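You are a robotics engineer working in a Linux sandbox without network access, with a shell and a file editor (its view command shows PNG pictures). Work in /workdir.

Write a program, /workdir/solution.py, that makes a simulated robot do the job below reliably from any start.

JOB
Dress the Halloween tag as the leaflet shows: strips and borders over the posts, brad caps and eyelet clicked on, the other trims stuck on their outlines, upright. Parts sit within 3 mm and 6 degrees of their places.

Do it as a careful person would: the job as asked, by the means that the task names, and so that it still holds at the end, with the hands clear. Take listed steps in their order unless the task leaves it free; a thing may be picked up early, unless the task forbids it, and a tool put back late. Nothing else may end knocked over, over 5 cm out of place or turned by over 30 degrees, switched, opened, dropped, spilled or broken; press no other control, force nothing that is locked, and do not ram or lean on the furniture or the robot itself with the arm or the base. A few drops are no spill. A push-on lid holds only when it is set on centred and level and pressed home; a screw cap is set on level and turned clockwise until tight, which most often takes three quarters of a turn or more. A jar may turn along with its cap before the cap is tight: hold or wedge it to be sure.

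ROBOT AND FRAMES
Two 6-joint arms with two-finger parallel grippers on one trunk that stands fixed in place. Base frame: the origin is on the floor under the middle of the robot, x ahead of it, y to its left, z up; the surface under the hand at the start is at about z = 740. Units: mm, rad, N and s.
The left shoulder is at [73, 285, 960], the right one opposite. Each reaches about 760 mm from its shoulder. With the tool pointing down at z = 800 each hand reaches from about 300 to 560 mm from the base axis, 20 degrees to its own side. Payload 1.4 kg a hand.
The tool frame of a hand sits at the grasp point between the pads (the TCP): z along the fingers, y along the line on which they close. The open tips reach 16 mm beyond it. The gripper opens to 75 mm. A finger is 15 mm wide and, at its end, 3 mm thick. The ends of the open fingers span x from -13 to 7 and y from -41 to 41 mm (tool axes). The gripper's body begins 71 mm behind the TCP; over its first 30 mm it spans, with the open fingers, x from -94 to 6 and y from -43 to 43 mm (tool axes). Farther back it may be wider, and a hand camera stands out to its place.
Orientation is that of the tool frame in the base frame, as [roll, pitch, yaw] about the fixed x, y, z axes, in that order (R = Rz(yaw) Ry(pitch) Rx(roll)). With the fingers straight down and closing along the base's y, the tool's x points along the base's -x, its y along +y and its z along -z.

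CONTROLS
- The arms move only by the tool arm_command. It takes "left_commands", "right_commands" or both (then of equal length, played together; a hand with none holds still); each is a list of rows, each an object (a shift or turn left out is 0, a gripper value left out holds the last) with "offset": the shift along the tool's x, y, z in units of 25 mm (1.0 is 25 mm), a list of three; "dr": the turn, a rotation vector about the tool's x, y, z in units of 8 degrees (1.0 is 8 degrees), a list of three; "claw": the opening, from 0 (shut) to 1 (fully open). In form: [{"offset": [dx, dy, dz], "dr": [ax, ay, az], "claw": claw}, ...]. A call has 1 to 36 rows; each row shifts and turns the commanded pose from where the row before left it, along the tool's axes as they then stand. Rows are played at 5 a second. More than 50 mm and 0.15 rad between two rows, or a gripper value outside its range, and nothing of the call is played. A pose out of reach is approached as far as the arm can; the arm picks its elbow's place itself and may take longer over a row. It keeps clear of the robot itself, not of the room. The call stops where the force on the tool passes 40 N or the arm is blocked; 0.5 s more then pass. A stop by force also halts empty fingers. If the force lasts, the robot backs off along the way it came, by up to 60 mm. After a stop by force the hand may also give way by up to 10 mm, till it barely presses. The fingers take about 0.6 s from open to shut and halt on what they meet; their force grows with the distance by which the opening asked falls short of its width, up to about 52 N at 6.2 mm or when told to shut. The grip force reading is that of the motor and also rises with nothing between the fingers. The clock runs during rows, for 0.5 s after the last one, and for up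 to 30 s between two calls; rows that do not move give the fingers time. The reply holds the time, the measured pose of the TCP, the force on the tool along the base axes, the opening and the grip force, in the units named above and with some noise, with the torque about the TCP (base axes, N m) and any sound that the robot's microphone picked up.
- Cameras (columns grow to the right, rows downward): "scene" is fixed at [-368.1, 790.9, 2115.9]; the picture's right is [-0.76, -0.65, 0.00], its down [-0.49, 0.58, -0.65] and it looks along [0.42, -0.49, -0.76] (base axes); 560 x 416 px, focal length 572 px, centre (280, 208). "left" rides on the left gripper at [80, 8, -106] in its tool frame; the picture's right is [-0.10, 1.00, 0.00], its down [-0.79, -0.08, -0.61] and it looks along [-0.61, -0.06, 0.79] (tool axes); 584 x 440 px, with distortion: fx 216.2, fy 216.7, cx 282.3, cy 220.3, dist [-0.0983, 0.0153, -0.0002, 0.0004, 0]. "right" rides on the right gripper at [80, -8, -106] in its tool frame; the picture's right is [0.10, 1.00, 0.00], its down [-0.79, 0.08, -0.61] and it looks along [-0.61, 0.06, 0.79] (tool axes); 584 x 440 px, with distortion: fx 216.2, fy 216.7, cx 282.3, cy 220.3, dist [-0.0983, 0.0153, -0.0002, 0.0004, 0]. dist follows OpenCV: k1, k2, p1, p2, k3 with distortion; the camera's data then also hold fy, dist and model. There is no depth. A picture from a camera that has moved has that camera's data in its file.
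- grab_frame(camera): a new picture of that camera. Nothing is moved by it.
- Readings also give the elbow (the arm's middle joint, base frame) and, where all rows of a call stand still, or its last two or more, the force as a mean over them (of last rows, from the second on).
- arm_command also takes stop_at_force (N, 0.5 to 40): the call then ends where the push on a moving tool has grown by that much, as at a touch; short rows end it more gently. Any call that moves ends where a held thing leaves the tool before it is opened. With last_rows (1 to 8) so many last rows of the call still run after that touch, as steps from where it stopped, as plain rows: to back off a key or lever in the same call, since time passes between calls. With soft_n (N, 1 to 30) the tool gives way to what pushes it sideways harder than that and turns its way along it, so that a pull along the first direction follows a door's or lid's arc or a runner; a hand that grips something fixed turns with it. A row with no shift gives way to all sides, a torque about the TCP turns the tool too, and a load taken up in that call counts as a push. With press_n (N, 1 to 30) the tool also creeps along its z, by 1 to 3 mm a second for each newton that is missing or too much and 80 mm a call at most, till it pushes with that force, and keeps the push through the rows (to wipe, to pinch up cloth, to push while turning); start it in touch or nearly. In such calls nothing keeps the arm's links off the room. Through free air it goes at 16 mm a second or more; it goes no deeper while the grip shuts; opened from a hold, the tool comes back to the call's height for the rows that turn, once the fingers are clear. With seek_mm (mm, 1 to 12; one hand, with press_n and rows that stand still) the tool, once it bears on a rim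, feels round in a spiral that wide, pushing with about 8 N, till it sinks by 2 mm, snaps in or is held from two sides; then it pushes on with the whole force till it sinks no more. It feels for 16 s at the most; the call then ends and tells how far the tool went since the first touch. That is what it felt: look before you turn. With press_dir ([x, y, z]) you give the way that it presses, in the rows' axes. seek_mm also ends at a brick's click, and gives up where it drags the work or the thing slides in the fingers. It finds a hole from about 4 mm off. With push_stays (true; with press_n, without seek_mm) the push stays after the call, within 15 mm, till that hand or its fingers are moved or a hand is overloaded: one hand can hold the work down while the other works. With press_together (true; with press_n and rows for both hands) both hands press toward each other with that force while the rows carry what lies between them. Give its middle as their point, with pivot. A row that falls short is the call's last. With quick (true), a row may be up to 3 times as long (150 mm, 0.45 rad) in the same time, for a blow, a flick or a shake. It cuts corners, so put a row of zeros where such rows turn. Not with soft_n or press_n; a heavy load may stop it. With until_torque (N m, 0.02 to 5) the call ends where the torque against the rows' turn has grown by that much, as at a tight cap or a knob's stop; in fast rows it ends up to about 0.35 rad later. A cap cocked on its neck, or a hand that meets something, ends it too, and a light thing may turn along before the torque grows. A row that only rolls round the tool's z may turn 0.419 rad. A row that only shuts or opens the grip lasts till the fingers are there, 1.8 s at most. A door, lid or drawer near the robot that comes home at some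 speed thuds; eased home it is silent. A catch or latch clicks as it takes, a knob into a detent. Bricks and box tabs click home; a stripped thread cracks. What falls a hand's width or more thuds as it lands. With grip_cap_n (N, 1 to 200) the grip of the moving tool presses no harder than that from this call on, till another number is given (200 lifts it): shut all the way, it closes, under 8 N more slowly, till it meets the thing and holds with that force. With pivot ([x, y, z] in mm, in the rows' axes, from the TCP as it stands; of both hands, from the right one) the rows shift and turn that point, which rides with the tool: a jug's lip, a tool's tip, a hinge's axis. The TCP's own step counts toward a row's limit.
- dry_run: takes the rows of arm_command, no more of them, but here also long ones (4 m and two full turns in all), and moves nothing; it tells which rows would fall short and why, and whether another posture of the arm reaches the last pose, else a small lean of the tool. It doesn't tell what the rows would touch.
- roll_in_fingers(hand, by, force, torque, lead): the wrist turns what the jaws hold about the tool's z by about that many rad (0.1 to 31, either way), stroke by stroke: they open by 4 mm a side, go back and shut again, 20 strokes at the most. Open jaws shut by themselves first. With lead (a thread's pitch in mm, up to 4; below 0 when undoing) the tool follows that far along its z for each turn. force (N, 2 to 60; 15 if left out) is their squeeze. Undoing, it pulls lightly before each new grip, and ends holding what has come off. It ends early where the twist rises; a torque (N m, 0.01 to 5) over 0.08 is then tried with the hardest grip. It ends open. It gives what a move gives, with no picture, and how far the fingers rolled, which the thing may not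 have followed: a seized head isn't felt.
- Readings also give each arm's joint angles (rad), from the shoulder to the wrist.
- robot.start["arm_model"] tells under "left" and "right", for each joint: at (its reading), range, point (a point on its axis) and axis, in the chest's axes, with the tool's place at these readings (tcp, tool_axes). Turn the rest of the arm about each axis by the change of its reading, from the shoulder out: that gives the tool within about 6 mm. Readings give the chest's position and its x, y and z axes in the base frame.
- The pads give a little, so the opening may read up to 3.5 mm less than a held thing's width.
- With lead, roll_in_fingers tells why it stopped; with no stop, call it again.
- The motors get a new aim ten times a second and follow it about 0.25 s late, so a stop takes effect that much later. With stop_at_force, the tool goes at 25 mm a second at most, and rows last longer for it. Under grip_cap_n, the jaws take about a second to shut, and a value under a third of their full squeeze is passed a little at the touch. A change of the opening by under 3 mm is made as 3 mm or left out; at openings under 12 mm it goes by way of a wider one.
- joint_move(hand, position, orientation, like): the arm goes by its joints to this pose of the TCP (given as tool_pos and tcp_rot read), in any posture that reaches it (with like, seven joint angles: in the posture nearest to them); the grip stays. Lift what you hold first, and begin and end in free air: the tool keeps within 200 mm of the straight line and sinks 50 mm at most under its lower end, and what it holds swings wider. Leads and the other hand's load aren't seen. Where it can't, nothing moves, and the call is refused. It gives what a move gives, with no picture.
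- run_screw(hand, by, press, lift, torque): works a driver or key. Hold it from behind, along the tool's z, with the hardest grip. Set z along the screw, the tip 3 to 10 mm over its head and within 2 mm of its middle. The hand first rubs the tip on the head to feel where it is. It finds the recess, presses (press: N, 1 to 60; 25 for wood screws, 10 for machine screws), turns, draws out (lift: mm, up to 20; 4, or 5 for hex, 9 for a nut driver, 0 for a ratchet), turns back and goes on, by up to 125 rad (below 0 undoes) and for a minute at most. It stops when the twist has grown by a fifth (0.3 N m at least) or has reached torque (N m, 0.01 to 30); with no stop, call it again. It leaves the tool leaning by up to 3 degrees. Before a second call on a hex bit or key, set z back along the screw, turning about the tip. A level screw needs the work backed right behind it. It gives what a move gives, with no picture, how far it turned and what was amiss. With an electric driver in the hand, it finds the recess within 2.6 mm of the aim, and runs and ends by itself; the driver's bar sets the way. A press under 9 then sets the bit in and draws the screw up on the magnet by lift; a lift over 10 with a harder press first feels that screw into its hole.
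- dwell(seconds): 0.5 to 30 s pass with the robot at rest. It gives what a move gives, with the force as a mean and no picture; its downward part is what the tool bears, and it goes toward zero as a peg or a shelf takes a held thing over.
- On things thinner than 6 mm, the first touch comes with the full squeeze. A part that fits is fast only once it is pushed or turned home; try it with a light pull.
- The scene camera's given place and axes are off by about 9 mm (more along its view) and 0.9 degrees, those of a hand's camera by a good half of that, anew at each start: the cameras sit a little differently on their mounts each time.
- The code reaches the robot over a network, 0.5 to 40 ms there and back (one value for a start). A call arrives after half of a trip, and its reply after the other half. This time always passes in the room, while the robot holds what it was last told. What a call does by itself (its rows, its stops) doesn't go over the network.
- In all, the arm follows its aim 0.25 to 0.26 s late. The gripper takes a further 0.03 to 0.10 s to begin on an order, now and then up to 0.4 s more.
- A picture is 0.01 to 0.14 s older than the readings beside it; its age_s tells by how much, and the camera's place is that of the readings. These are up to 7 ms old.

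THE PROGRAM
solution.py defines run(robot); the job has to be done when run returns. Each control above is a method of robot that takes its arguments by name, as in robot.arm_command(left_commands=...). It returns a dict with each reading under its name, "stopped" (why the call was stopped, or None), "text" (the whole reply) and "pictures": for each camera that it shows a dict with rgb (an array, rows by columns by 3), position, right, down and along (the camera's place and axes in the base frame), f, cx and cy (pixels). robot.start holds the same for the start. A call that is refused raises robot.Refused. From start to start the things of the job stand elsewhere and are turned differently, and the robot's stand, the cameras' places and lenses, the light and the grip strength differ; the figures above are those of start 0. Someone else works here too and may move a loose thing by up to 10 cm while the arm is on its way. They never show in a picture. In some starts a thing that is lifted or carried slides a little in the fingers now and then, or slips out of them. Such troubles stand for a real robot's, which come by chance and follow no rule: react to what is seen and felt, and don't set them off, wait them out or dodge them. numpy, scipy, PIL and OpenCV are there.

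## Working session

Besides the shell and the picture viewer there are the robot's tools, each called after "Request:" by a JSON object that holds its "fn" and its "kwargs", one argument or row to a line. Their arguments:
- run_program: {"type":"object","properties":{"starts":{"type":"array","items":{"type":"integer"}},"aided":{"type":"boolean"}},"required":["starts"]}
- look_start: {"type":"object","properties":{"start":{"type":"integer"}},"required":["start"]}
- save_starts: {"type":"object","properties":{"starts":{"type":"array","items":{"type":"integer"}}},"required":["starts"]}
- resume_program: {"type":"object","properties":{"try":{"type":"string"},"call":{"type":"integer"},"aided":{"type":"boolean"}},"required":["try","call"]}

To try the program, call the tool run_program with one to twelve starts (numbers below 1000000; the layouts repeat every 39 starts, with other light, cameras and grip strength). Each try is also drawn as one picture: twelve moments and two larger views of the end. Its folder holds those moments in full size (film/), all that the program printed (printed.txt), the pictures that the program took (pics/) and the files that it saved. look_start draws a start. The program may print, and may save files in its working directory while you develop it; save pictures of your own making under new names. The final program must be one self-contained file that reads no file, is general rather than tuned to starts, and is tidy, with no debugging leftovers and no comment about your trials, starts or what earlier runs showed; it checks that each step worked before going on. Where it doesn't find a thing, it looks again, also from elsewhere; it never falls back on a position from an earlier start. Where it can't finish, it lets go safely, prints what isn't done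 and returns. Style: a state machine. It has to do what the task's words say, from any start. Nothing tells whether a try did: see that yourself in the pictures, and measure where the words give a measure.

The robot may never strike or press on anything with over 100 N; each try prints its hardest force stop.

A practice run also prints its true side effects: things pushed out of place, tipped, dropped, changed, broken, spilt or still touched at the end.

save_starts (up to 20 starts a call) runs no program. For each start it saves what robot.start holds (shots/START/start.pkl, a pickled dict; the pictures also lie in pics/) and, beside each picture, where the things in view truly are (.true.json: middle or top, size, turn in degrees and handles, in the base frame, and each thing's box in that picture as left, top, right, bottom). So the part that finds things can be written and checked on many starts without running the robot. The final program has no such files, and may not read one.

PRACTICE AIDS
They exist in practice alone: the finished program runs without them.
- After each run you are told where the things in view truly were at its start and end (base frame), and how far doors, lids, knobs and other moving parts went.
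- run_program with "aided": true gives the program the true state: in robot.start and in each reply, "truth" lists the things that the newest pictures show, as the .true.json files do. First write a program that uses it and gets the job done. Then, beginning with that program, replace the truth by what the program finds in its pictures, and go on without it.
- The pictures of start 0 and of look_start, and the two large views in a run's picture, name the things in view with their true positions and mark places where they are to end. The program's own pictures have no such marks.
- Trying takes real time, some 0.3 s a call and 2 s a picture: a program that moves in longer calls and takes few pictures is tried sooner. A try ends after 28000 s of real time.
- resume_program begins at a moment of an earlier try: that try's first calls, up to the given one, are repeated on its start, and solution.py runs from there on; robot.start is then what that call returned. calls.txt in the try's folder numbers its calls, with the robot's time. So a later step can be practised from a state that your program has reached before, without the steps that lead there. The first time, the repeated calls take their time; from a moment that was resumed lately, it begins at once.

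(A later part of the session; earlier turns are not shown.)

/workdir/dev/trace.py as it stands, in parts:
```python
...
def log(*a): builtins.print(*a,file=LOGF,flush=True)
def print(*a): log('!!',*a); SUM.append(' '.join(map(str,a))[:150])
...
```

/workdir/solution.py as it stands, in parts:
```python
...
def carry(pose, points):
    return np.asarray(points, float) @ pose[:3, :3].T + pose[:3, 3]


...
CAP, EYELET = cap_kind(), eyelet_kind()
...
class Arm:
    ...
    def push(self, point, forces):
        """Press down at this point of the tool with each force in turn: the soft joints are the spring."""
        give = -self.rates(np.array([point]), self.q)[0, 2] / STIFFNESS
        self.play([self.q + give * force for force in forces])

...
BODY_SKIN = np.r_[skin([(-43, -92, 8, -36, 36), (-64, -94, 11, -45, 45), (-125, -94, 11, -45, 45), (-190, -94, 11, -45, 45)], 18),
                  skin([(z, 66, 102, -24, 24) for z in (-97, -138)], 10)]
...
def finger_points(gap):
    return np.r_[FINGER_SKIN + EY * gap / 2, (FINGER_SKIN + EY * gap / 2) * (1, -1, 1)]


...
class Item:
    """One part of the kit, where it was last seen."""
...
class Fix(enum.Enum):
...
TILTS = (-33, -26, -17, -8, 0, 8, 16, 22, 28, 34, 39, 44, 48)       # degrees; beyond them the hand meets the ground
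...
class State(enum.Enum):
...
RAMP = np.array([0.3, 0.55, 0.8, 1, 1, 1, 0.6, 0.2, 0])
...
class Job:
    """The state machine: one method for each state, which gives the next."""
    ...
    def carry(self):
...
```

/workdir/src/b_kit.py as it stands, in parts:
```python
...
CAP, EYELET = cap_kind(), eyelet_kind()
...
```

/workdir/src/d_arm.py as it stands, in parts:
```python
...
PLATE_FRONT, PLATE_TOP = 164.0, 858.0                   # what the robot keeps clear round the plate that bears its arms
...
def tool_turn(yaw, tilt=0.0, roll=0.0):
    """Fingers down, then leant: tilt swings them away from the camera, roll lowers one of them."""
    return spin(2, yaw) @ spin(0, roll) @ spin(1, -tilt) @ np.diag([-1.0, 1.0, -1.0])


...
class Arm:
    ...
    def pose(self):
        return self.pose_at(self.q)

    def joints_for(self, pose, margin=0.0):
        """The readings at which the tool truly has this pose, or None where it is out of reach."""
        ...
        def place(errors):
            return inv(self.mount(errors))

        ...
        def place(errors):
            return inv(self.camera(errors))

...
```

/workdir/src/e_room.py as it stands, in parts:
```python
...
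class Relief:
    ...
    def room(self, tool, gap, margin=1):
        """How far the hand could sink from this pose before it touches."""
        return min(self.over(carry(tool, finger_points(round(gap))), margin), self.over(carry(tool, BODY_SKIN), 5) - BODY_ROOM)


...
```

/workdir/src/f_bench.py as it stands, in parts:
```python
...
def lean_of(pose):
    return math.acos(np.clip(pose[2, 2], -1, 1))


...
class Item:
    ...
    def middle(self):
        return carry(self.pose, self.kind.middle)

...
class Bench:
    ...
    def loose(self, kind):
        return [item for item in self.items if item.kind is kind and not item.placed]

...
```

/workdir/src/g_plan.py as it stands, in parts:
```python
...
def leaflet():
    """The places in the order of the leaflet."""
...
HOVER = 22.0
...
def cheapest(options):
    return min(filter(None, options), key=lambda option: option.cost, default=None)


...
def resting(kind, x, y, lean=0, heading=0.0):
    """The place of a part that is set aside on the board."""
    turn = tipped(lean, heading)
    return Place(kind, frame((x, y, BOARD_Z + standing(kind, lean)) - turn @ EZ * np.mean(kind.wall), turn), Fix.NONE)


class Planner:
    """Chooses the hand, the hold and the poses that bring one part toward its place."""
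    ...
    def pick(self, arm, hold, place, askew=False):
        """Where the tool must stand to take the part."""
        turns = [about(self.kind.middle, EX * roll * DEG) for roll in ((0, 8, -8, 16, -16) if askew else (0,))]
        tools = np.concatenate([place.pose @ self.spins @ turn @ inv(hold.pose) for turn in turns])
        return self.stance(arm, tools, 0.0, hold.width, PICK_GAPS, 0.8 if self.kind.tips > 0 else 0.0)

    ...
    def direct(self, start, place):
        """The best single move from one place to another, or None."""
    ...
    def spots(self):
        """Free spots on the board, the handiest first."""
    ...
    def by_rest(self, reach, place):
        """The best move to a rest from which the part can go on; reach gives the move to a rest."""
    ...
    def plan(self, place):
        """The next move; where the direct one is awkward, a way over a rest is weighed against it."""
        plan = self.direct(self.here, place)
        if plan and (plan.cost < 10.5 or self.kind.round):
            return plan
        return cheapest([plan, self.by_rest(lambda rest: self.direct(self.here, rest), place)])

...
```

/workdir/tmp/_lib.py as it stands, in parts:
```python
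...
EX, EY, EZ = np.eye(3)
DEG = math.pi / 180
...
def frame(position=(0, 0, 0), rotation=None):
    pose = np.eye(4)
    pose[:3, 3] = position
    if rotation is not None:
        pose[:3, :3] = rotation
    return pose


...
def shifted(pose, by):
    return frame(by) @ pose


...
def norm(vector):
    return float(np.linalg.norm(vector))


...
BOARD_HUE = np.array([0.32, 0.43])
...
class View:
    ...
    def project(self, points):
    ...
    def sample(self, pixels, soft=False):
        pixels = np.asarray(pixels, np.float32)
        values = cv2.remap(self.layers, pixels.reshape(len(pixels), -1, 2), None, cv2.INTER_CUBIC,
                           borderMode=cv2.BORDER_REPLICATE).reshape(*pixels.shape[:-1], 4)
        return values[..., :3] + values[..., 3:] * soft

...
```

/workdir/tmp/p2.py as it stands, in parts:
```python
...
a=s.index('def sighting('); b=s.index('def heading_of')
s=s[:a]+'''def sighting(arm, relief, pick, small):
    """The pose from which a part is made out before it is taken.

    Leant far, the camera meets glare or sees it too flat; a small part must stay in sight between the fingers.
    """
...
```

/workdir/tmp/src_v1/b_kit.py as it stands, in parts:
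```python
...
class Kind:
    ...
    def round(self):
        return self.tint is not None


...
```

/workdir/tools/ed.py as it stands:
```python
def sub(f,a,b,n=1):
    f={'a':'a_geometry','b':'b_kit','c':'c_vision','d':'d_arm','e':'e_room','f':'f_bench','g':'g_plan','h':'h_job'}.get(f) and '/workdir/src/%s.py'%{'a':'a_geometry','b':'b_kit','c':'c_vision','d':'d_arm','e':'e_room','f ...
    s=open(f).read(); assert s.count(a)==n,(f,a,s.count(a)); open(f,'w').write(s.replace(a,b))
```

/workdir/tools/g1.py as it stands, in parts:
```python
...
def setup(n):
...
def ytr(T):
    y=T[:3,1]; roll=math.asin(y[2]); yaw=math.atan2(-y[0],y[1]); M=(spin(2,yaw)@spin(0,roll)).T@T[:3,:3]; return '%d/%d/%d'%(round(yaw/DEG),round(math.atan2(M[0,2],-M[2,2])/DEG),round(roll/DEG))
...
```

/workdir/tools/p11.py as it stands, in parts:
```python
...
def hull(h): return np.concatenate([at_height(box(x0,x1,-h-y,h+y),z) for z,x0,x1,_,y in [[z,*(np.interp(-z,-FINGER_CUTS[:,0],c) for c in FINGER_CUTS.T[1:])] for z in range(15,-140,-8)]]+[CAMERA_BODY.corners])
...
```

```bash
cd /workdir && cat > tmp/ed2.py <<'EOF'
from ed import sub
sub('c','''        return np.median(-np.diff(np.log(self.sample(self.project(points)) + 12)), 0) if len(points) > 20 else BOARD_HUE
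''','''        if len(points) <= 20:
            return BOARD_HUE
        return np.median(-np.diff(np.log(np.maximum(self.sample(self.project(points)), 0) + 12)), 0)
''')
EOF
PYTHONPATH=tools python tmp/ed2.py && cd tools && (python g1.py "range(0,39,2)" > ../tmp/g_a.txt 2>&1 & python g1.py "range(1,39,2)" > ../tmp/g_b.txt 2>&1; wait); sort -n ../tmp/g_a.txt ../tmp/g_b.txt | cut -c1-330; cat ../dev/x4.py
```

```text
0 [390. -15.] t 2/0.8 via(-113,-98,92) eyel r c13.0 12/0/0>150/0/0 | eyel r c10.4 -30/-33/0>45/47/0
1 [490. -15.] t 5/2.1 cat  l c9.5 -90/28/0>-90/28/0 | pois r c10.4 90/34/0>90/34/0 | via(-30,-130,0) veno r c7.7 0/16/0>0/16/0 | via(-146,-68,92) eyel l c12.0 -45/0/0>-150/0/0 | eyel l c9.4 -150/-33/0>-45/49/0
2 [490.  85.] t 4/1.5 via(-146,-72,90) brad r c20.7 60/48/0>-30/-33/0 | via(-150,-70,0) brad r c11.9 150/-33/0>45/48/0 | pois r c10.2 90/48/0>90/48/0 | veno r c10.3 90/39/0>90/39/0 | eyel r c10.8 -87/-33/0>45/47/0
3 [540. 135.] t 6/2.4 pump l c14.0 -90/8/13>-90/8/7 | brad r c9.5 0/48/0>30/48/0 | via(-100,-100,0) pois r c10.7 0/39/0>45/39/0 | via(-100,-100,0) veno r c9.5 0/34/0>45/34/0 | via(-146,-128,92) eyel l c12.3 -3/0/0>-150/0/0 | eyel l c9.6 -150/-33/0>-45/49/0
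4 [540. -15.] t 19/12.6 bone l c12.4 -90/44/7>-90/44/13 | pump l c14.2 -90/16/13>-90/16/7 | via(-112,-156,90) brad r c19.3 -15/48/0>120/-33/0 | via(-70,-150,0) brad r c10.8 -60/-33/0>15/48/0 | cat  l c14.6 -90/48/0>-90/48/0 | via(-30,-130,0) pois r c11.5 0/28/0>0/28/0 | via(-30,-130,0) veno r c10.3 0/28/0>0/28/0 | via(-111,-156,
5 [490.  85.] t 3/1.2 pois r c10.2 90/48/0>90/48/0 | veno r c10.3 90/39/0>90/39/0 | via(-126,-148,92) eyel r c11.8 68/8/0>30/8/0 | eyel l c9.5 -150/-33/0>-45/49/0
6 [440.  35.] t 2/0.6 via(-96,-98,92) eyel r c12.8 -11/8/0>30/8/0 | eyel l c10.6 -150/-33/0>-45/47/0
7 [490. -15.] t 7/1.6 via(-97,-103,90) brad r c19.5 15/48/0>-60/-33/0 | via(-100,-100,0) brad l c10.8 -60/48/0>-165/-37/0 | cat  l c9.5 -90/28/0>-90/28/0 | pois r c10.4 90/34/0>90/34/0 | via(50,-200,0) veno r c7.7 0/16/0>0/16/0 | via(-146,-71,92) eyel l c12.0 -128/8/0>-30/8/0 | eyel r c9.5 150/-33/0>45/49/0
8 [490.  35.] t 3/1.0 pois r c10.1 90/44/0>90/44/0 | via(50,-200,0) veno r c8.7 0/16/0>0/16/0 | via(-106,-161,92) eyel r c11.9 0/0/0>-30/0/0 | eyel r c9.5 150/-33/0>45/49/0
9 [540. -15.] t 17/11.5 bone l c12.4 -90/44/7>-90/44/13 | pump l c14.2 -90/16/13>-90/16/7 | cat  l c14.6 -90/48/0>-90/48/0 | via(-20,-180,0) pois r c11.5 0/28/0>0/28/0 | via(-20,-180,0) veno r c10.2 0/28/0>0/28/0 | via(-146,68,92) eyel r c12.2 90/0/0>-30/0/0 | eyel r c9.5 150/-33/0>45/49/0
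10 [440. -65.] t 3/1.2 FAIL:brad cap | via(-113,-98,92) eyel r c12.8 -13/0/0>-30/0/0 | eyel r c10.4 -30/-33/0>45/47/0
11 [440. -15.] t 2/0.6 via(-96,-100,92) eyel r c13.1 -24/-8/0>0/-8/0 | eyel l c10.1 180/-33/0>-45/49/0
12 [540.  85.] t 8/2.7 pump l c14.2 -90/16/13>-90/16/7 | FAIL:brad cap | cat  l c9.9 90/-17/0>90/-17/0 | via(-30,-130,0) pois r c11.7 0/34/0>45/34/0 | via(-30,-130,0) veno r c10.9 0/28/0>45/28/0 | via(-146,-68,92) eyel r c12.0 -26/8/0>30/8/0 | eyel l c9.6 -150/-33/0>-45/49/0
13 [490.  85.] t 3/1.3 pois r c10.2 90/48/0>90/48/0 | veno r c10.3 90/39/0>90/39/0 | via(-126,-148,92) eyel r c12.6 42/16/0>30/16/0 | eyel l c9.5 -150/-33/0>-45/49/0
14 [490.  35.] t 6/1.4 via(-97,-103,90) brad r c19.5 30/48/0>-60/-33/0 | via(-150,-70,0) brad l c10.6 -60/48/0>-135/-37/0 | pois r c10.1 90/44/0>90/44/0 | via(-40,-140,0) veno r c8.7 0/16/0>0/16/0 | via(-146,131,92) eyel l c12.0 -60/0/0>30/0/0 | eyel l c9.6 -150/-33/0>-45/49/0
15 [390.  35.] t 2/0.8 via(-16,-98,92) eyel r c13.0 12/0/0>30/0/0 | eyel l c10.6 -150/-33/0>-45/47/0
16 [540. -65.] t 21/13.0 bone l c16.0 -90/48/10>-90/48/16 | pump l c15.0 -90/22/13>-90/22/7 | via(-147,73,90) brad l c19.4 -45/48/0>60/-33/0 | via(-150,70,0) brad r c10.9 60/44/0>135/-37/0 | cat  r c19.2 90/48/0>90/48/0 | via(-30,-130,0) pois r c10.0 0/28/0>0/28/0 | via(-30,-130,0) veno r c9.2 0/28/0>45/28/0 | via(-146,-71,92) e
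17 [390.  85.] t 5/1.4 FAIL:brad cap | via(-16,-168,92) eyel r c12.9 14/8/0>30/8/0 | eyel l c10.7 -150/-33/0>-45/47/0
18 [390.  85.] t 2/1.1 via(-46,-148,92) eyel r c13.1 72/0/0>30/0/0 | eyel l c10.6 -150/-33/0>-45/47/0
19 [390. -15.] t 1/0.5 via(51,-203,92) eyel r c13.1 -18/8/0>-60/8/0 | eyel r c10.6 120/-33/0>45/47/0
20 [540. 135.] t 5/2.2 pump l c14.0 -90/8/13>-90/8/7 | via(-30,-130,0) pois r c11.9 0/39/0>45/39/0 | via(-30,-130,0) veno r c10.6 0/34/0>45/34/0 | via(-146,-68,92) eyel l c12.8 -25/8/0>30/-20/0 | eyel l c9.6 -150/-33/0>-45/49/0
21 [440. -65.] t 3/1.2 via(70,-136,92) eyel r c13.8 8/16/0>-90/22/0 | eyel r c10.6 -90/-33/0>45/47/0
22 [440. -15.] t 4/2.5 via(-130,-150,0) brad r c9.6 0/-8/0>30/-34/0 | via(51,-203,92) eyel r c13.4 93/0/0>-60/0/0 | eyel r c10.6 120/-33/0>45/47/0
23 [440.  35.] t 2/0.6 FAIL:brad cap | via(-96,-98,92) eyel r c12.9 -46/8/0>30/8/0 | eyel l c10.6 -150/-33/0>-45/47/0
24 [490.  35.] t 4/1.6 pois r c10.1 90/44/0>90/44/0 | via(-50,-140,0) veno r c8.8 0/16/0>45/16/0 | via(-146,-71,92) eyel l c11.8 -73/8/0>-30/8/0 | eyel r c9.5 150/-33/0>45/49/0
25 [540. -15.] t 17/12.5 bone l c12.4 -90/44/7>-90/44/13 | pump l c14.2 -90/16/13>-90/16/7 | cat  l c14.6 -90/48/0>-90/48/0 | via(-30,-130,0) pois r c11.5 0/28/0>0/28/0 | via(-30,-130,0) veno r c10.3 0/28/0>0/28/0 | eyel r c10.9 58/-33/0>45/47/0
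26 [440. -15.] t 2/0.7 via(-96,-100,92) eyel r c12.5 -32/8/0>0/8/0 | eyel l c10.1 180/-33/0>-45/49/0
27 [440. -15.] t 2/0.5 via(-33,-128,92) eyel r c15.7 2/34/0>-30/34/0 | eyel r c11.4 -30/-33/0>45/47/0
28 [440. -15.] t 1/0.6 eyel r c11.3 -132/-33/0>45/47/0
29 [490. -15.] t 4/1.5 cat  l c9.5 -90/28/0>-90/28/0 | pois r c10.4 90/34/0>90/34/0 | via(50,-200,0) veno r c7.7 0/16/0>0/16/0 | via(-146,71,92) eyel l c12.1 -2/0/0>-150/0/0 | eyel l c9.5 -150/-33/0>-45/49/0
30 [490.  35.] t 3/1.1 pois r c10.1 90/44/0>90/44/0 | via(50,-200,0) veno r c8.7 0/16/0>0/16/0 | via(-106,-161,92) eyel r c12.8 -31/0/0>-30/-21/0 | eyel r c9.5 150/-33/0>45/49/0
31 [490.  35.] t 6/1.5 via(-123,-97,90) brad r c20.9 75/48/0>150/-37/0 | via(-150,-70,0) brad r c12.5 -30/-33/0>45/48/0 | pois r c10.1 90/44/0>90/44/0 | via(-20,-170,0) veno r c8.7 0/16/0>0/16/0 | via(-146,-128,92) eyel r c11.8 79/8/0>30/8/0 | eyel l c9.5 -150/-33/0>-45/49/0
32 [390. -15.] t 2/0.9 via(-103,-98,92) eyel r c13.0 -49/0/0>150/0/0 | eyel r c10.4 -30/-33/0>45/47/0
33 [390. -15.] t 1/0.6 via(-103,-98,92) eyel r c13.7 0/-8/0>150/-8/0 | eyel r c10.4 -30/-33/0>45/47/0
34 [440.  35.] t 1/0.5 via(-20,-193,92) eyel r c14.3 6/22/0>90/22/0 | eyel r c10.4 90/-33/0>45/47/0
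35 [490.  35.] t 5/1.5 via(-146,-72,90) brad r c19.7 60/48/0>-30/-33/0 | via(-150,-70,0) brad r c10.4 150/-33/0>45/48/0 | pois r c10.1 90/44/0>90/44/0 | via(-40,-140,0) veno r c8.7 0/16/0>0/16/0 | eyel r c10.4 110/-33/0>45/47/0
36 [440. 135.] t 4/1.6 via(-103,-102,90) brad l c19.7 -75/48/0>-150/-33/0 | via(-100,-100,0) brad l c11.1 30/-26/0>-45/49/0 | via(-103,-98,92) eyel l c13.1 -45/16/0>-30/16/0 | eyel r c10.5 -30/-33/0>45/47/0
37 [490. -15.] t 4/1.5 cat  l c9.5 -90/28/0>-90/28/0 | pois r c10.4 90/34/0>90/34/0 | via(20,-100,0) veno r c7.7 0/16/0>0/16/0 | via(-106,-161,92) eyel r c12.5 -50/0/0>-30/0/0 | eyel r c9.9 150/-33/0>45/49/0
38 [440.  85.] t 2/1.0 via(-103,-98,92) eyel l c12.7 -33/0/0>-30/0/0 | eyel r c10.4 -30/-33/0>45/47/0

LIMIT=1100
def fake(job,keep):
    for p in job.places:
        if not any(k in p.kind.name for k in keep) and (p.fix is Fix.POSTS or p.kind is CAP): job.bench.items.append(Item(p.kind,p.pose,0.0,True))
    job.places=[p for p in job.places if any(k in p.kind.name for k in keep)]
def setup(job,start): fake(job,('cat','bat','label','rosette','eyelet'))
```

```bash
cd /workdir/tools && cat > g4.py <<'EOF'
import sys; sys.argv=sys.argv[:1]
exec(open('g1.py').read().split("if __name__")[0])
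for n in range(39):
    for t in LAY[n]:
        c=np.array(t['centre'])
        if t['name'].split()[-1] in('cap','eyelet','rosette') and (c[0]<245 or c[0]>640 or abs(c[1])>400): print(n,t['name'],c,c-ORG[n],t['tilt'],t['yaw'])
EOF
python g4.py
```

```text
0 brad cap [ 313. -414.  746.] [ -77. -399.   -7.] 0 134.0
2 brad cap [ 645. -286.  746.] [ 155. -371.   -7.] 0 -41.0
4 tufted eyelet [ 409. -411.  749.] [-131. -396.   -4.] 92 147.0
6 brad cap [ 380. -411.  746.] [ -60. -446.   -7.] 0 30.0
6 brad cap [ 232. -156.  746.] [-208. -191.   -7.] 0 135.0
10 brad cap [ 537. -436.  746.] [  97. -371.   -7.] 0 115.0
10 brad cap [ 235. -279.  746.] [-205. -214.   -7.] 180 6.0
11 tufted eyelet [229. -80. 749.] [-211.  -65.   -4.] 92 156.0
12 brad cap [ 759. -153.  746.] [ 219. -238.   -7.] 0 -62.0
15 brad cap [228.  62. 754.] [-162.   27.    1.] 0 43.0
15 brad cap [ 240. -103.  754.] [-150. -138.    1.] 0 -49.0
15 tufted eyelet [ 198. -106.  749.] [-192. -141.   -4.] 92 -168.0
16 brad cap [ 664. -202.  754.] [ 124. -137.    1.] 0 -128.0
17 brad cap [178. -86. 746.] [-212. -171.   -7.] 0 -125.0
18 brad cap [243.   4. 754.] [-147.  -81.    1.] 0 112.0
18 brad cap [217. -55. 754.] [-173. -140.    1.] 0 38.0
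19 brad cap [217.  51. 754.] [-173.   66.    1.] 0 -148.0
19 brad cap [ 217. -190.  754.] [-173. -175.    1.] 0 -90.0
21 brad cap [ 339. -479.  746.] [-101. -414.   -7.] 0 111.0
21 brad cap [ 270. -455.  746.] [-170. -390.   -7.] 0 27.0
21 brad cap [ 559. -449.  746.] [ 119. -384.   -7.] 0 163.0
23 brad cap [230. -11. 746.] [-210.  -46.   -7.] 0 -54.0
23 brad cap [232. 133. 746.] [-208.   98.   -7.] 0 -22.0
23 brad cap [ 679. -214.  746.] [ 239. -249.   -7.] 0 -83.0
24 brad cap [ 683. -236.  746.] [ 193. -271.   -7.] 0 -96.0
25 brad cap [ 666. -122.  754.] [ 126. -107.    1.] 0 14.0
25 brad cap [ 673. -304.  754.] [ 133. -289.    1.] 0 -129.0
26 tufted eyelet [ 341. -402.  749.] [ -99. -387.   -4.] 92 148.0
27 brad cap [231. 158. 746.] [-209.  173.   -7.] 0 82.0
27 brad cap [234.  23. 746.] [-206.   38.   -7.] 0 66.0
28 brad cap [ 274. -403.  746.] [-166. -388.   -7.] 0 64.0
32 brad cap [ 399. -433.  746.] [   9. -418.   -7.] 0 75.0
33 brad cap [238. -85. 754.] [-152.  -70.    1.] 0 81.0
33 tufted eyelet [ 221. -367.  749.] [-169. -352.   -4.] 92 -180.0
36 brad cap [233. 185. 746.] [-207.   50.   -7.] 0 -107.0
37 brad cap [ 416. -426.  746.] [ -74. -411.   -7.] 0 -12.0
37 brad cap [ 701. -326.  746.] [ 211. -311.   -7.] 0 -19.0
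```

```bash
cd /workdir && cat > tmp/ed3.py <<'EOF'
from ed import sub
sub('d','''PLATE_FRONT, PLATE_TOP = 164.0, 858.0                   # what the robot keeps clear round the plate that bears its arms''','''PLATE_FRONT, PLATE_LEVEL, PLATE_HALF = 163, 817, 42     # what the robot keeps clear round the plate that bears its arms''')
sub('d','(hull[:, 2] < PLATE_TOP)','(abs(hull[:, 2] - PLATE_LEVEL) < PLATE_HALF)')
EOF
PYTHONPATH=tools python tmp/ed3.py; cd tools; cat > g5.py <<'EOF'
import sys; A=sys.argv[1:]; sys.argv=sys.argv[:1]
exec(open('g1.py').read().split("if __name__")[0])
for n,xy in ((10,(-205,-214)),(17,(-212,-171)),(23,(239,-249)),(12,(219,-238)),(37,(211,-311)),(24,(193,-271))):
    arms,B=setup(n)
    for p in leaflet()[:4]:
        it=min(B.loose(p.kind),key=lambda i:norm(i.middle-p.pose[:3,3])); it.pose=p.pose; it.placed=True
    it=min(B.loose(CAP),key=lambda i:norm(i.middle[:2]-xy))
    for m in (0.06,0.01):
        t=time.time(); P=Planner(arms,B,it,m); plan=P.plan(leaflet()[4])
        print(n,m,'t %.1f'%(time.time()-t),plan and (plan.arm.side,round(plan.cost,1),ytr(plan.pick.tool),plan.pick.gap,plan.arm.joints_for(plan.pick.tool),plan.place.fix,plan.place.pose[:3,3],lean_of(plan.place.pose)/DEG))
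    if A:
      for arm in arms:
        for tilt in (-33,-17,0,16,28,34,39,44,48):
            out=[]
            for yaw in range(-180,180,15):
                for roll in (0,8,-8,16,-16):
                    R=tool_turn(yaw*DEG,tilt*DEG,roll*DEG); T=frame(it.middle+EZ*1-R@(0,0,12),R); q=arm.joints_for(T,0.01)
                    if q is not None: out.append('%d/%d(q%.2f r%.0f%s)'%(yaw,roll,q[2],P.relief.room(T,22,0),'' if arm.joints_for(shifted(T,EZ*HOVER),0.005) is not None else ' nohover'))
                    if q is not None and roll==0: break
            if out and n in eval(A[0]): print('   ',arm.side,tilt,' '.join(out))
EOF
python g5.py "(10,12,23)"
```

```text
10 0.06 t 0.1 None
10 0.01 t 0.1 None
    right -33 -105/-16(q2.49 r-11) -90/0(q2.53 r-9) -75/0(q2.39 r-9) -60/0(q2.26 r-9) -45/0(q2.16 r-21) -30/0(q2.07 r-21) -15/0(q2.02 r-21) 0/0(q1.99 r-27) 15/0(q1.99 r-27) 30/0(q2.02 r-27) 45/0(q2.08 r-9) 60/0(q2.17 r-9) 75/0(q2.27 r-9) 90/0(q2.40 r-9) 105/16(q2.35 r-11)
    right -17 -105/-8(q2.66 r0) -105/-16(q2.54 r-1) -90/0(q2.67 r2) -75/0(q2.57 r2) -60/0(q2.47 r2) -45/0(q2.40 r2) -30/0(q2.33 r2) -15/0(q2.29 r2) 0/0(q2.27 r2) 15/0(q2.27 r2) 30/0(q2.30 r2) 45/0(q2.34 r2) 60/0(q2.40 r2) 75/0(q2.48 r2) 90/0(q2.58 r2) 105/8(q2.56 r0) 105/16(q2.44 r-1)
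    right 0 -120/-16(q2.58 r0) -105/0(q2.79 r4) -90/0(q2.75 r4) -75/0(q2.70 r4) -60/-8(q2.54 r2) -60/-16(q2.42 r0) -45/-16(q2.42 r0) 45/16(q2.43 r0) 60/8(q2.53 r2) 60/16(q2.41 r0) 75/0(q2.67 r4) 90/0(q2.71 r4) 105/0(q2.75 r4) 120/16(q2.52 r0)
    right 16 -105/0(q2.70 r2) -90/0(q2.73 r2) -75/0(q2.75 r2) -60/-16(q2.51 r-1) 60/16(q2.56 r-1) 75/0(q2.78 r2) 90/0(q2.75 r2) 105/0(q2.72 r2) 120/8(q2.57 r0) 120/16(q2.44 r-1)
    right 28 -90/0(q2.65 r1) -75/0(q2.73 r1) 75/0(q2.81 r1) 90/0(q2.73 r1) 105/0(q2.65 r1)
    right 34 -90/-8(q2.48 r-1) -90/-16(q2.36 r-3) -75/0(q2.70 r1) 75/0(q2.81 r1) 90/0(q2.69 r1) 105/8(q2.47 r-1) 105/16(q2.35 r-3)
    right 39 -90/-16(q2.32 r-3) -75/0(q2.67 r0) 75/0(q2.79 r0) 90/0(q2.66 r0)
    right 44 -75/-8(q2.51 r-2) -75/-16(q2.39 r-3) 75/8(q2.64 r-2) 75/16(q2.51 r-3) 90/8(q2.50 r-2) 90/16(q2.38 r-3)
    right 48 -75/-16(q2.37 r-6) 75/8(q2.61 r-3) 75/16(q2.50 r-6) 90/16(q2.36 r-6)
    left -33 30/-16(q0.42 r-19) 45/-8(q0.81 r-14) 45/-16(q1.09 r-19)
    left -17 30/-16(q0.65 r-1) 45/-8(q0.58 r0) 45/-16(q1.00 r-1)
    left 28 -105/8(q0.75 r-1) -90/0(q0.56 r1) -75/0(q0.63 r1)
    left 34 -135/8(q0.58 r-1) -120/8(q0.88 r-1) -105/0(q0.79 r1) -90/0(q0.94 r1) -75/0(q0.99 r1)
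    left 39 -150/16(q0.74 r-3) -135/8(q0.72 r-1) -120/0(q0.71 r0) -105/0(q1.00 r0) -90/0(q1.13 r0) -75/0(q1.18 r0)
    left 44 -150/16(q0.72 r-4) -135/8(q0.82 r-2) -135/16(q1.13 r-4) -120/0(q0.89 r0) -105/0(q1.15 r0) -90/0(q1.28 r0) -75/-8(q1.32 r-2) -75/-16(q1.30 r-3)
    left 48 -150/16(q0.69 r-14) -135/8(q0.88 r-11) -135/16(q1.16 r-14) -120/0(q1.00 r-8) -105/0(q1.25 r-8) -90/0(q1.39 r-8) -75/-8(q1.42 r-3) -75/-16(q1.41 r-6)
17 0.06 t 0.7 ('right', np.float64(6.9), '0/-17/0', 30.0, array([0.8 , 0.58, 2.17, 0.6 , 1.36, 0.78]), <Fix.NONE: 'set aside'>, array([-150.,  -70.,   -5.]), 0.0)
17 0.01 t 0.1 ('left', np.float64(3.8), '0/-8/0', 30.0, array([1.13, 0.87, 1.53, 0.8 , 1.44, 1.12]), <Fix.CLICK: 'clicked on'>, array([76., 50.,  6.]), 0.0)
23 0.06 t 0.6 None
23 0.01 t 0.6 None
    right -33 -105/16(q0.67 r-44) 120/-16(q0.63 r-152)
    right -17 -105/16(q0.61 r-52) 120/-16(q0.58 r-133)
    right 28 -60/16(q0.47 r-132 nohover) -45/16(q0.69 r-108) -30/16(q0.72 r-89) -15/16(q0.62 r-63) 30/-16(q0.61 r-174) 45/-16(q0.72 r-174) 60/-16(q0.70 r-158) 75/-16(q0.49 r-132)
    right 34 -60/16(q0.63 r-131) -45/16(q0.88 r-111) -30/8(q0.70 r-112) -30/16(q0.97 r-84) -15/0(q0.57 r-156) 0/0(q0.71 r-175) 15/0(q0.72 r-161) 30/0(q0.58 r-152) 45/-8(q0.71 r-143) 45/-16(q0.97 r-144) 60/-16(q0.89 r-140) 75/-16(q0.65 r-119)
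    right 39 -60/16(q0.71 r-135) -45/8(q0.64 r-127) -45/16(q1.00 r-111) -30/0(q0.60 r-141) -15/0(q0.87 r-142) 0/0(q0.98 r-157) 15/0(q0.98 r-140) 30/0(q0.88 r-117) 45/0(q0.62 r-119) 60/-8(q0.66 r-108) 60/-16(q1.00 r-109) 75/-16(q0.73 r-104)
    right 44 -60/16(q0.76 r-136) -45/8(q0.80 r-128) -45/16(q1.08 r-111) -30/0(q0.85 r-135) -15/0(q1.07 r-129) 0/0(q1.16 r-135) 15/0(q1.16 r-116) 30/0(q1.07 r-99) 45/0(q0.86 r-75) 60/-8(q0.82 r-65) 60/-16(q1.09 r-68) 75/-16(q0.78 r-49)
    right 48 -60/16(q0.78 r-137) -45/0(q0.43 r-144 nohover) -30/0(q0.98 r-130) -15/0(q1.19 r-125) 0/0(q1.28 r-118) 15/0(q1.28 r-99) 30/0(q1.19 r-80) 45/0(q1.00 r-61) 60/0(q0.50 r-43) 75/-16(q0.81 r-51)
12 0.06 t 0.5 None
12 0.01 t 0.6 None
37 0.06 t 0.1 ('right', np.float64(6.7), '0/44/0', 30.0, array([-0.05,  1.21,  0.98,  0.19,  1.54, -0.03]), <Fix.CLICK: 'clicked on'>, array([76., 50.,  6.]), 0.0)
37 0.01 t 0.1 ('right', np.float64(6.7), '0/44/0', 30.0, array([-0.05,  1.21,  0.98,  0.19,  1.54, -0.03]), <Fix.CLICK: 'clicked on'>, array([76., 50.,  6.]), 0.0)
24 0.06 t 0.1 ('right', np.float64(6.7), '0/44/0', 30.0, array([0.12, 1.14, 1.12, 0.12, 1.65, 0.09]), <Fix.CLICK: 'clicked on'>, array([76., 50.,  6.]), 0.0)
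24 0.01 t 0.1 ('right', np.float64(6.7), '0/44/0', 30.0, array([0.12, 1.14, 1.12, 0.12, 1.65, 0.09]), <Fix.CLICK: 'clicked on'>, array([76., 50.,  6.]), 0.0)
```

```bash
cd /workdir && cat > tmp/ed4.py <<'EOF'
from ed import sub
sub('g','''        return cheapest([plan, self.by_rest(lambda rest: self.direct(self.here, rest), place)])
''','''        plan = cheapest([plan, self.by_rest(lambda rest: self.direct(self.here, rest), place)])
        if plan is None and lean_of(self.here.pose) > 125 * DEG and norm(self.item.middle[:2] - self.spots[0]) > 50:
            return self.direct(self.here, resting(self.kind, *self.spots[0], 180))      # first to where there is room to turn it over
        return plan
''')
EOF
PYTHONPATH=tools python tmp/ed4.py; cd tools; python g5.py | head -2; python - <<'EOF'
import cv2,numpy as np
ims=[cv2.resize(cv2.imread(f'/workdir/shots/{n}/pics/000_scene.png')[40:260,100:400],None,fx=2.5,fy=2.5,interpolation=cv2.INTER_CUBIC) for n in (23,12)]
ims2=[cv2.resize(cv2.imread(f'/workdir/shots/{n}/pics/000_right.png'),(750,565),interpolation=cv2.INTER_CUBIC) for n in (23,12)]
cv2.imwrite('/workdir/tmp/a.png',np.vstack([np.hstack(ims),np.hstack(ims2)]))
EOF
```

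```text
10 0.06 t 0.5 ('right', np.float64(2.5), '75/0/0', 30.0, array([ 0.33,  0.21,  2.67,  0.26,  1.57, -0.98]), <Fix.NONE: 'set aside'>, array([ -20., -100.,    7.]), 180.0)
10 0.01 t 0.3 ('right', np.float64(2.5), '75/0/0', 30.0, array([ 0.33,  0.21,  2.67,  0.26,  1.57, -0.98]), <Fix.NONE: 'set aside'>, array([ -20., -100.,    7.]), 180.0)
```

View /workdir/tmp/a.png

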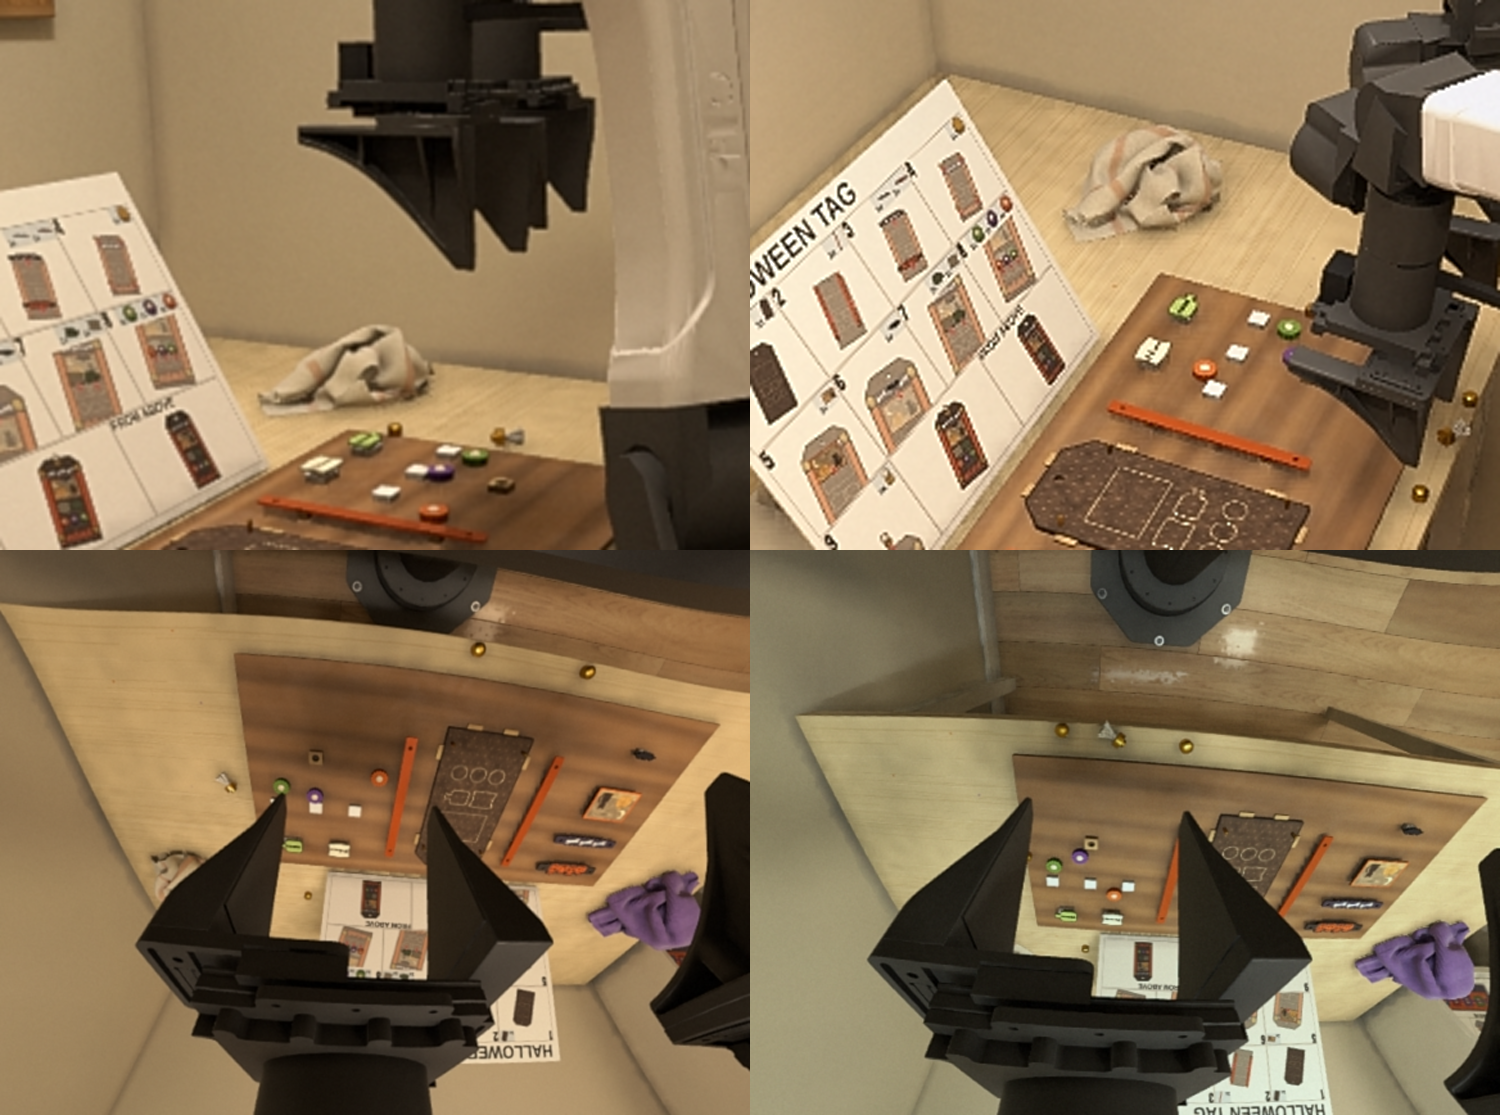

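```bash
cd /workdir/tools && cat > g6.py <<'EOF'
import sys; A=sys.argv[1:]; sys.argv=sys.argv[:1]
exec(open('g1.py').read().split("if __name__")[0])
arms,B=setup(23); it=min(B.loose(CAP),key=lambda i:norm(i.middle[:2]-(239,-249))); arm=arms[0]
pts=np.r_[finger_points(26),BODY_SKIN]
res=[]
for tilt in TILTS:
  for yaw in range(-180,180,5):
    for roll in (0,4,-4,8,-8,12,-12,16,-16):
        R=tool_turn(yaw*DEG,tilt*DEG,roll*DEG); T=frame(it.middle+EZ*1-R@(0,0,12),R); q=arm.joints_for(T,0.01)
        if q is None or q[2]<0.75: continue
        P=carry(T,pts); under=P[P[:,2]<(P[:,0]-160)/math.tan(25*DEG)-13]
        res.append((round(-210-under[:,1].max(),1),yaw,tilt,roll,round(q[2],2),round(P[:,2].min()+13,1)))
res.sort(reverse=True)
for r in res[:14]: print(*r)
print([r for r in res if r[3]==0][:6])
print([r for r in res if abs(r[3])==8][:6])
EOF
python g6.py; cd ..; cat > dev/x5.py <<'EOF'

LIMIT=1300
def fake(job,keep):
    for p in job.places:
        if not any(k in p.kind.name for k in keep) and (p.fix is Fix.POSTS): job.bench.items.append(Item(p.kind,p.pose,0.0,True))
    job.places=[p for p in job.places if any(k in p.kind.name for k in keep)]
def setup(job,start):
    fake(job,('cap','eyelet')); job.places=[job.places[0],job.places[-1]]
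_click=Job.click; WEAK=set()
def click(j):
    if j.place not in WEAK:
        WEAK.add(j.place); log('   weak click'); j.arm.push(carry(j.hold.pose,j.item.kind.middle),RAMP*(12 if j.item.kind is EYELET else 6)); return State.RELEASE
    return _click(j)
Job.click=click
EOF
cat src/*.py dev/trace.py dev/x5.py > solution.py
```

```text
23.1 30 48 16 0.96 -4.2
23.1 20 48 16 1.14 -4.2
23.1 15 44 16 1.08 -4.0
23.0 25 48 16 1.06 -4.2
22.9 20 44 16 1.0 -4.0
22.9 15 48 16 1.21 -4.2
22.5 35 48 16 0.84 -4.2
22.2 15 39 16 0.87 -3.7
21.9 10 39 16 0.94 -3.7
21.8 10 44 16 1.14 -4.0
21.7 25 44 16 0.91 -4.0
21.3 10 48 16 1.26 -4.2
19.9 20 39 16 0.76 -3.7
19.7 30 44 16 0.78 -4.0
[(np.float64(0.0), 50, 48, 0, np.float64(0.89), np.float64(-0.1)), (np.float64(-1.1), 45, 48, 0, np.float64(1.0), np.float64(-0.1)), (np.float64(-1.9), 40, 48, 0, np.float64(1.08), np.float64(-0.1)), (np.float64(-2.4), 35, 48, 0, np.float64(1.14), np.float64(-0.1)), (np.float64(-3.2), 30, 48, 0, np.float64(1.19), np.float64(-0.1)), (np.float64(-4.5), 25, 48, 0, np.float64(1.23), np.float64(-0.1))]
[(np.float64(11.1), 25, 48, 8, np.float64(1.15), np.float64(-2.2)), (np.float64(10.7), 20, 48, 8, np.float64(1.21), np.float64(-2.2)), (np.float64(10.5), 30, 48, 8, np.float64(1.09), np.float64(-2.2)), (np.float64(10.5), 15, 48, 8, np.float64(1.25), np.float64(-2.2)), (np.float64(10.5), 10, 48, 8, np.float64(1.28), np.float64(-2.2)), (np.float64(10.2), 65, 48, -8, np.float64(0.77), np.float64(-2.2))]
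```

Request:
{"fn": "run_program", "kwargs": {
  "starts": [483,486,473,485],
  "aided": true
}}

```text
start 483: the program ran to its end; ended at 326 s after 250 calls; force stops 0; side effects: none; picture: runs/046_start483/film.png
truly, at the start (base frame, mm): glitter strip middle [390.0, 140.0, 757.0], turned -90.0 degrees; glitter strip middle [390.0, -70.0, 757.0], turned -90.0 degrees; pumpkin border middle [490.0, 265.0, 757.0], turned -90.0 degrees; bone border middle [425.0, 265.0, 757.0], turned -90.0 degrees; cat picture middle [350.0, 265.0, 759.0], turned -90.0 degrees; poison label middle [485.0, -155.0, 760.0], turned -90.0 degrees; venom label middle [485.0, -235.0, 760.0], turned -90.0 degrees; paper rosette middle [374.0, -178.0, 755.0], turned -80.0 degrees; paper rosette middle [415.0, -235.0, 757.0], turned 88.0 degrees; paper rosette middle [363.0, -236.0, 755.0], turned 70.0 degrees; chipboard bat middle [266.0, 265.0, 760.0], turned -90.0 degrees; brad cap middle [296.0, -190.0, 754.0], turned 127.0 degrees; brad cap middle [413.0, -290.0, 754.0], turned 164.0 degrees; brad cap middle [228.0, 62.0, 754.0], turned 43.0 degrees; brad cap middle [240.0, -103.0, 754.0], turned -49.0 degrees; tufted eyelet middle [198.0, -106.0, 749.0], turned -168.0 degrees
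truly, at the end (base frame, mm): glitter strip middle [390.0, 140.0, 757.0], turned -90.0 degrees; glitter strip middle [390.0, -70.0, 757.0], turned -90.0 degrees; pumpkin border middle [490.0, 265.0, 757.0], turned -90.0 degrees; bone border middle [425.0, 265.0, 757.0], turned -90.0 degrees; cat picture middle [350.0, 265.0, 759.0], turned -90.0 degrees; poison label middle [485.0, -155.0, 760.0], turned -90.0 degrees; venom label middle [485.0, -235.0, 760.0], turned -90.0 degrees; paper rosette middle [374.0, -178.0, 755.0], turned -80.0 degrees; paper rosette middle [415.0, -235.0, 757.0], turned 88.0 degrees; paper rosette middle [363.0, -236.0, 755.0], turned 70.0 degrees; brad cap middle [296.0, -190.0, 754.0], turned 127.0 degrees; brad cap middle [413.0, -290.0, 754.0], turned 164.0 degrees; brad cap middle [240.0, -103.0, 754.0], turned -49.0 degrees; tufted eyelet middle [198.0, -106.0, 749.0], turned -168.0 degrees; purple t-shirt middle [583.0, 529.0, 772.0], its own corners (two of the hem, then the upper outer ends) [[504.0, 525.0, 741.0], [576.0, 533.0, 741.0], [632.0, 431.0, 741.0], [528.0, 606.0, 741.0]], the middle of its top edge [667.0, 507.0, 745.0], 20% lying open; cotton napkin middle [604.0, -438.0, 763.0], its own corners [[610.0, -448.0, 741.0], [564.0, -535.0, 741.0], [629.0, -464.0, 741.0], [651.0, -316.0, 741.0]], 21% lying open
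The brad cap has not clicked; taking it anew where it stands. x8
Setback in grip: the fingers have not closed on the brad cap
DEV skip brad cap
No eyelet is in reach; looking again. x2
DEV skip eyelet
The tag is dressed.
calls 250 sim 326 real 499 cpu 15 tries []

start 486: the program ran to its end; ended at 246 s after 170 calls; force stops 0; side effects: none; picture: runs/046_start486/film.png
truly, at the start (base frame, mm): glitter strip middle [390.0, 190.0, 757.0], turned -90.0 degrees; glitter strip middle [390.0, -20.0, 757.0], turned -90.0 degrees; pumpkin border middle [490.0, 315.0, 757.0], turned -90.0 degrees; bone border middle [425.0, 315.0, 757.0], turned -90.0 degrees; cat picture middle [350.0, 315.0, 759.0], turned -90.0 degrees; poison label middle [485.0, -105.0, 760.0], turned -90.0 degrees; venom label middle [485.0, -185.0, 760.0], turned -90.0 degrees; paper rosette middle [354.0, -102.0, 755.0], turned 162.0 degrees; paper rosette middle [410.0, -145.0, 763.0], turned -90.0 degrees; paper rosette middle [430.0, -214.0, 757.0], turned -95.0 degrees; chipboard bat middle [266.0, 315.0, 760.0], turned -90.0 degrees; brad cap middle [364.0, -286.0, 746.0], turned 124.0 degrees; brad cap middle [243.0, 4.0, 754.0], turned 112.0 degrees; brad cap middle [217.0, -55.0, 754.0], turned 38.0 degrees; brad cap middle [249.0, 80.0, 754.0], turned -8.0 degrees; tufted eyelet middle [264.0, -306.0, 749.0], turned -108.0 degrees
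truly, at the end (base frame, mm): glitter strip middle [390.0, 190.0, 757.0], turned -90.0 degrees; glitter strip middle [390.0, -20.0, 757.0], turned -90.0 degrees; pumpkin border middle [490.0, 315.0, 757.0], turned -90.0 degrees; bone border middle [425.0, 315.0, 757.0], turned -90.0 degrees; cat picture middle [350.0, 315.0, 759.0], turned -90.0 degrees; poison label middle [485.0, -105.0, 760.0], turned -90.0 degrees; venom label middle [485.0, -185.0, 760.0], turned -90.0 degrees; paper rosette middle [354.0, -102.0, 755.0], turned 162.0 degrees; paper rosette middle [410.0, -145.0, 763.0], turned -90.0 degrees; paper rosette middle [430.0, -214.0, 757.0], turned -95.0 degrees; chipboard bat middle [266.0, 315.0, 760.0], turned -90.0 degrees; brad cap middle [364.0, -286.0, 746.0], turned 124.0 degrees; brad cap middle [243.0, 4.0, 754.0], turned 112.0 degrees; brad cap middle [217.0, -55.0, 754.0], turned 38.0 degrees; brad cap middle [466.0, 136.0, 765.0], turned 7.0 degrees; tufted eyelet middle [494.0, 86.0, 764.0], turned -103.0 degrees
The brad cap has not clicked; taking it anew where it stands.
The eyelet has not clicked; taking it anew where it stands.
The tag is dressed.
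calls 170 sim 246 real 379 cpu 14 tries [2, 3]

start 473: the program ran to its end; ended at 247 s after 174 calls; force stops 0; side effects: none; picture: runs/046_start473/film.png
truly, at the start (base frame, mm): glitter strip middle [490.0, 190.0, 757.0], turned -90.0 degrees; glitter strip middle [490.0, -20.0, 757.0], turned -90.0 degrees; pumpkin border middle [590.0, 315.0, 757.0], turned -90.0 degrees; bone border middle [525.0, 315.0, 757.0], turned -90.0 degrees; cat picture middle [450.0, 315.0, 759.0], turned -90.0 degrees; poison label middle [585.0, -105.0, 760.0], turned -90.0 degrees; venom label middle [585.0, -185.0, 760.0], turned -90.0 degrees; paper rosette middle [510.0, -85.0, 763.0], turned -90.0 degrees; paper rosette middle [510.0, -145.0, 763.0], turned -90.0 degrees; paper rosette middle [462.0, -211.0, 755.0], turned 135.0 degrees; chipboard bat middle [366.0, 315.0, 760.0], turned -90.0 degrees; brad cap middle [393.0, -277.0, 746.0], turned 72.0 degrees; brad cap middle [361.0, 169.0, 754.0], turned -82.0 degrees; brad cap middle [323.0, -64.0, 754.0], turned -21.0 degrees; brad cap middle [289.0, -112.0, 746.0], turned -100.0 degrees; tufted eyelet middle [379.0, -85.0, 757.0], turned -112.0 degrees
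truly, at the end (base frame, mm): glitter strip middle [490.0, 190.0, 757.0], turned -90.0 degrees; glitter strip middle [490.0, -20.0, 757.0], turned -90.0 degrees; pumpkin border middle [590.0, 315.0, 757.0], turned -90.0 degrees; bone border middle [525.0, 315.0, 757.0], turned -90.0 degrees; cat picture middle [450.0, 315.0, 759.0], turned -90.0 degrees; poison label middle [585.0, -105.0, 760.0], turned -90.0 degrees; venom label middle [585.0, -185.0, 760.0], turned -90.0 degrees; paper rosette middle [510.0, -85.0, 763.0], turned -90.0 degrees; paper rosette middle [510.0, -145.0, 763.0], turned -90.0 degrees; paper rosette middle [462.0, -211.0, 755.0], turned 135.0 degrees; chipboard bat middle [366.0, 315.0, 760.0], turned -90.0 degrees; brad cap middle [393.0, -277.0, 746.0], turned 72.0 degrees; brad cap middle [566.0, 136.0, 765.0], turned -69.0 degrees; brad cap middle [352.0, -144.0, 754.0], turned -30.0 degrees; brad cap middle [289.0, -112.0, 746.0], turned -100.0 degrees; tufted eyelet middle [593.0, 86.0, 764.0], turned 93.0 degrees
Setback in wake: the left hand cannot make out the tag
The brad cap has not clicked; taking it anew where it stands.
The eyelet has not clicked; taking it anew where it stands.
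The tag is dressed.
calls 174 sim 247 real 371 cpu 14 tries [2, 3]

start 485: the program ran to its end; ended at 291 s after 208 calls; force stops 0; side effects: none; picture: runs/046_start485/film.png
truly, at the start (base frame, mm): glitter strip middle [390.0, 190.0, 757.0], turned -90.0 degrees; glitter strip middle [390.0, -20.0, 757.0], turned -90.0 degrees; pumpkin border middle [490.0, 315.0, 757.0], turned -90.0 degrees; bone border middle [425.0, 315.0, 757.0], turned -90.0 degrees; cat picture middle [350.0, 315.0, 759.0], turned -90.0 degrees; poison label middle [485.0, -105.0, 760.0], turned -90.0 degrees; venom label middle [485.0, -185.0, 760.0], turned -90.0 degrees; paper rosette middle [389.0, -108.0, 755.0], turned -4.0 degrees; paper rosette middle [357.0, -185.0, 755.0], turned 125.0 degrees; paper rosette middle [410.0, -205.0, 763.0], turned -90.0 degrees; chipboard bat middle [266.0, 315.0, 760.0], turned -90.0 degrees; brad cap middle [444.0, -316.0, 746.0], turned 10.0 degrees; brad cap middle [259.0, -182.0, 754.0], turned 21.0 degrees; brad cap middle [178.0, -86.0, 746.0], turned -125.0 degrees; brad cap middle [282.0, -306.0, 746.0], turned 122.0 degrees; tufted eyelet middle [298.0, -104.0, 757.0], turned -166.0 degrees
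truly, at the end (base frame, mm): glitter strip middle [390.0, 190.0, 757.0], turned -90.0 degrees; glitter strip middle [390.0, -20.0, 757.0], turned -90.0 degrees; pumpkin border middle [490.0, 315.0, 757.0], turned -90.0 degrees; bone border middle [425.0, 315.0, 757.0], turned -90.0 degrees; cat picture middle [350.0, 315.0, 759.0], turned -90.0 degrees; poison label middle [485.0, -105.0, 760.0], turned -90.0 degrees; venom label middle [485.0, -185.0, 760.0], turned -90.0 degrees; paper rosette middle [389.0, -108.0, 755.0], turned -4.0 degrees; paper rosette middle [357.0, -185.0, 755.0], turned 125.0 degrees; paper rosette middle [410.0, -205.0, 763.0], turned -90.0 degrees; chipboard bat middle [266.0, 315.0, 760.0], turned -90.0 degrees; brad cap middle [444.0, -316.0, 746.0], turned 10.0 degrees; brad cap middle [178.0, -86.0, 746.0], turned -125.0 degrees; brad cap middle [282.0, -306.0, 746.0], turned 122.0 degrees; tufted eyelet middle [473.0, 84.0, 762.0], turned 86.0 degrees; cotton napkin middle [604.0, -388.0, 763.0], its own corners [[610.0, -398.0, 741.0], [564.0, -485.0, 741.0], [629.0, -414.0, 741.0], [651.0, -266.0, 741.0]], 21% lying open
The brad cap is not where it was. x2
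The eyelet has not clicked; taking it anew where it stands.
The eyelet is not where it was.
Setback in search: the left hand has no way there
No eyelet is in sight; looking again.
DEV skip eyelet
The tag is dressed.
calls 208 sim 291 real 417 cpu 18 tries [3]
```

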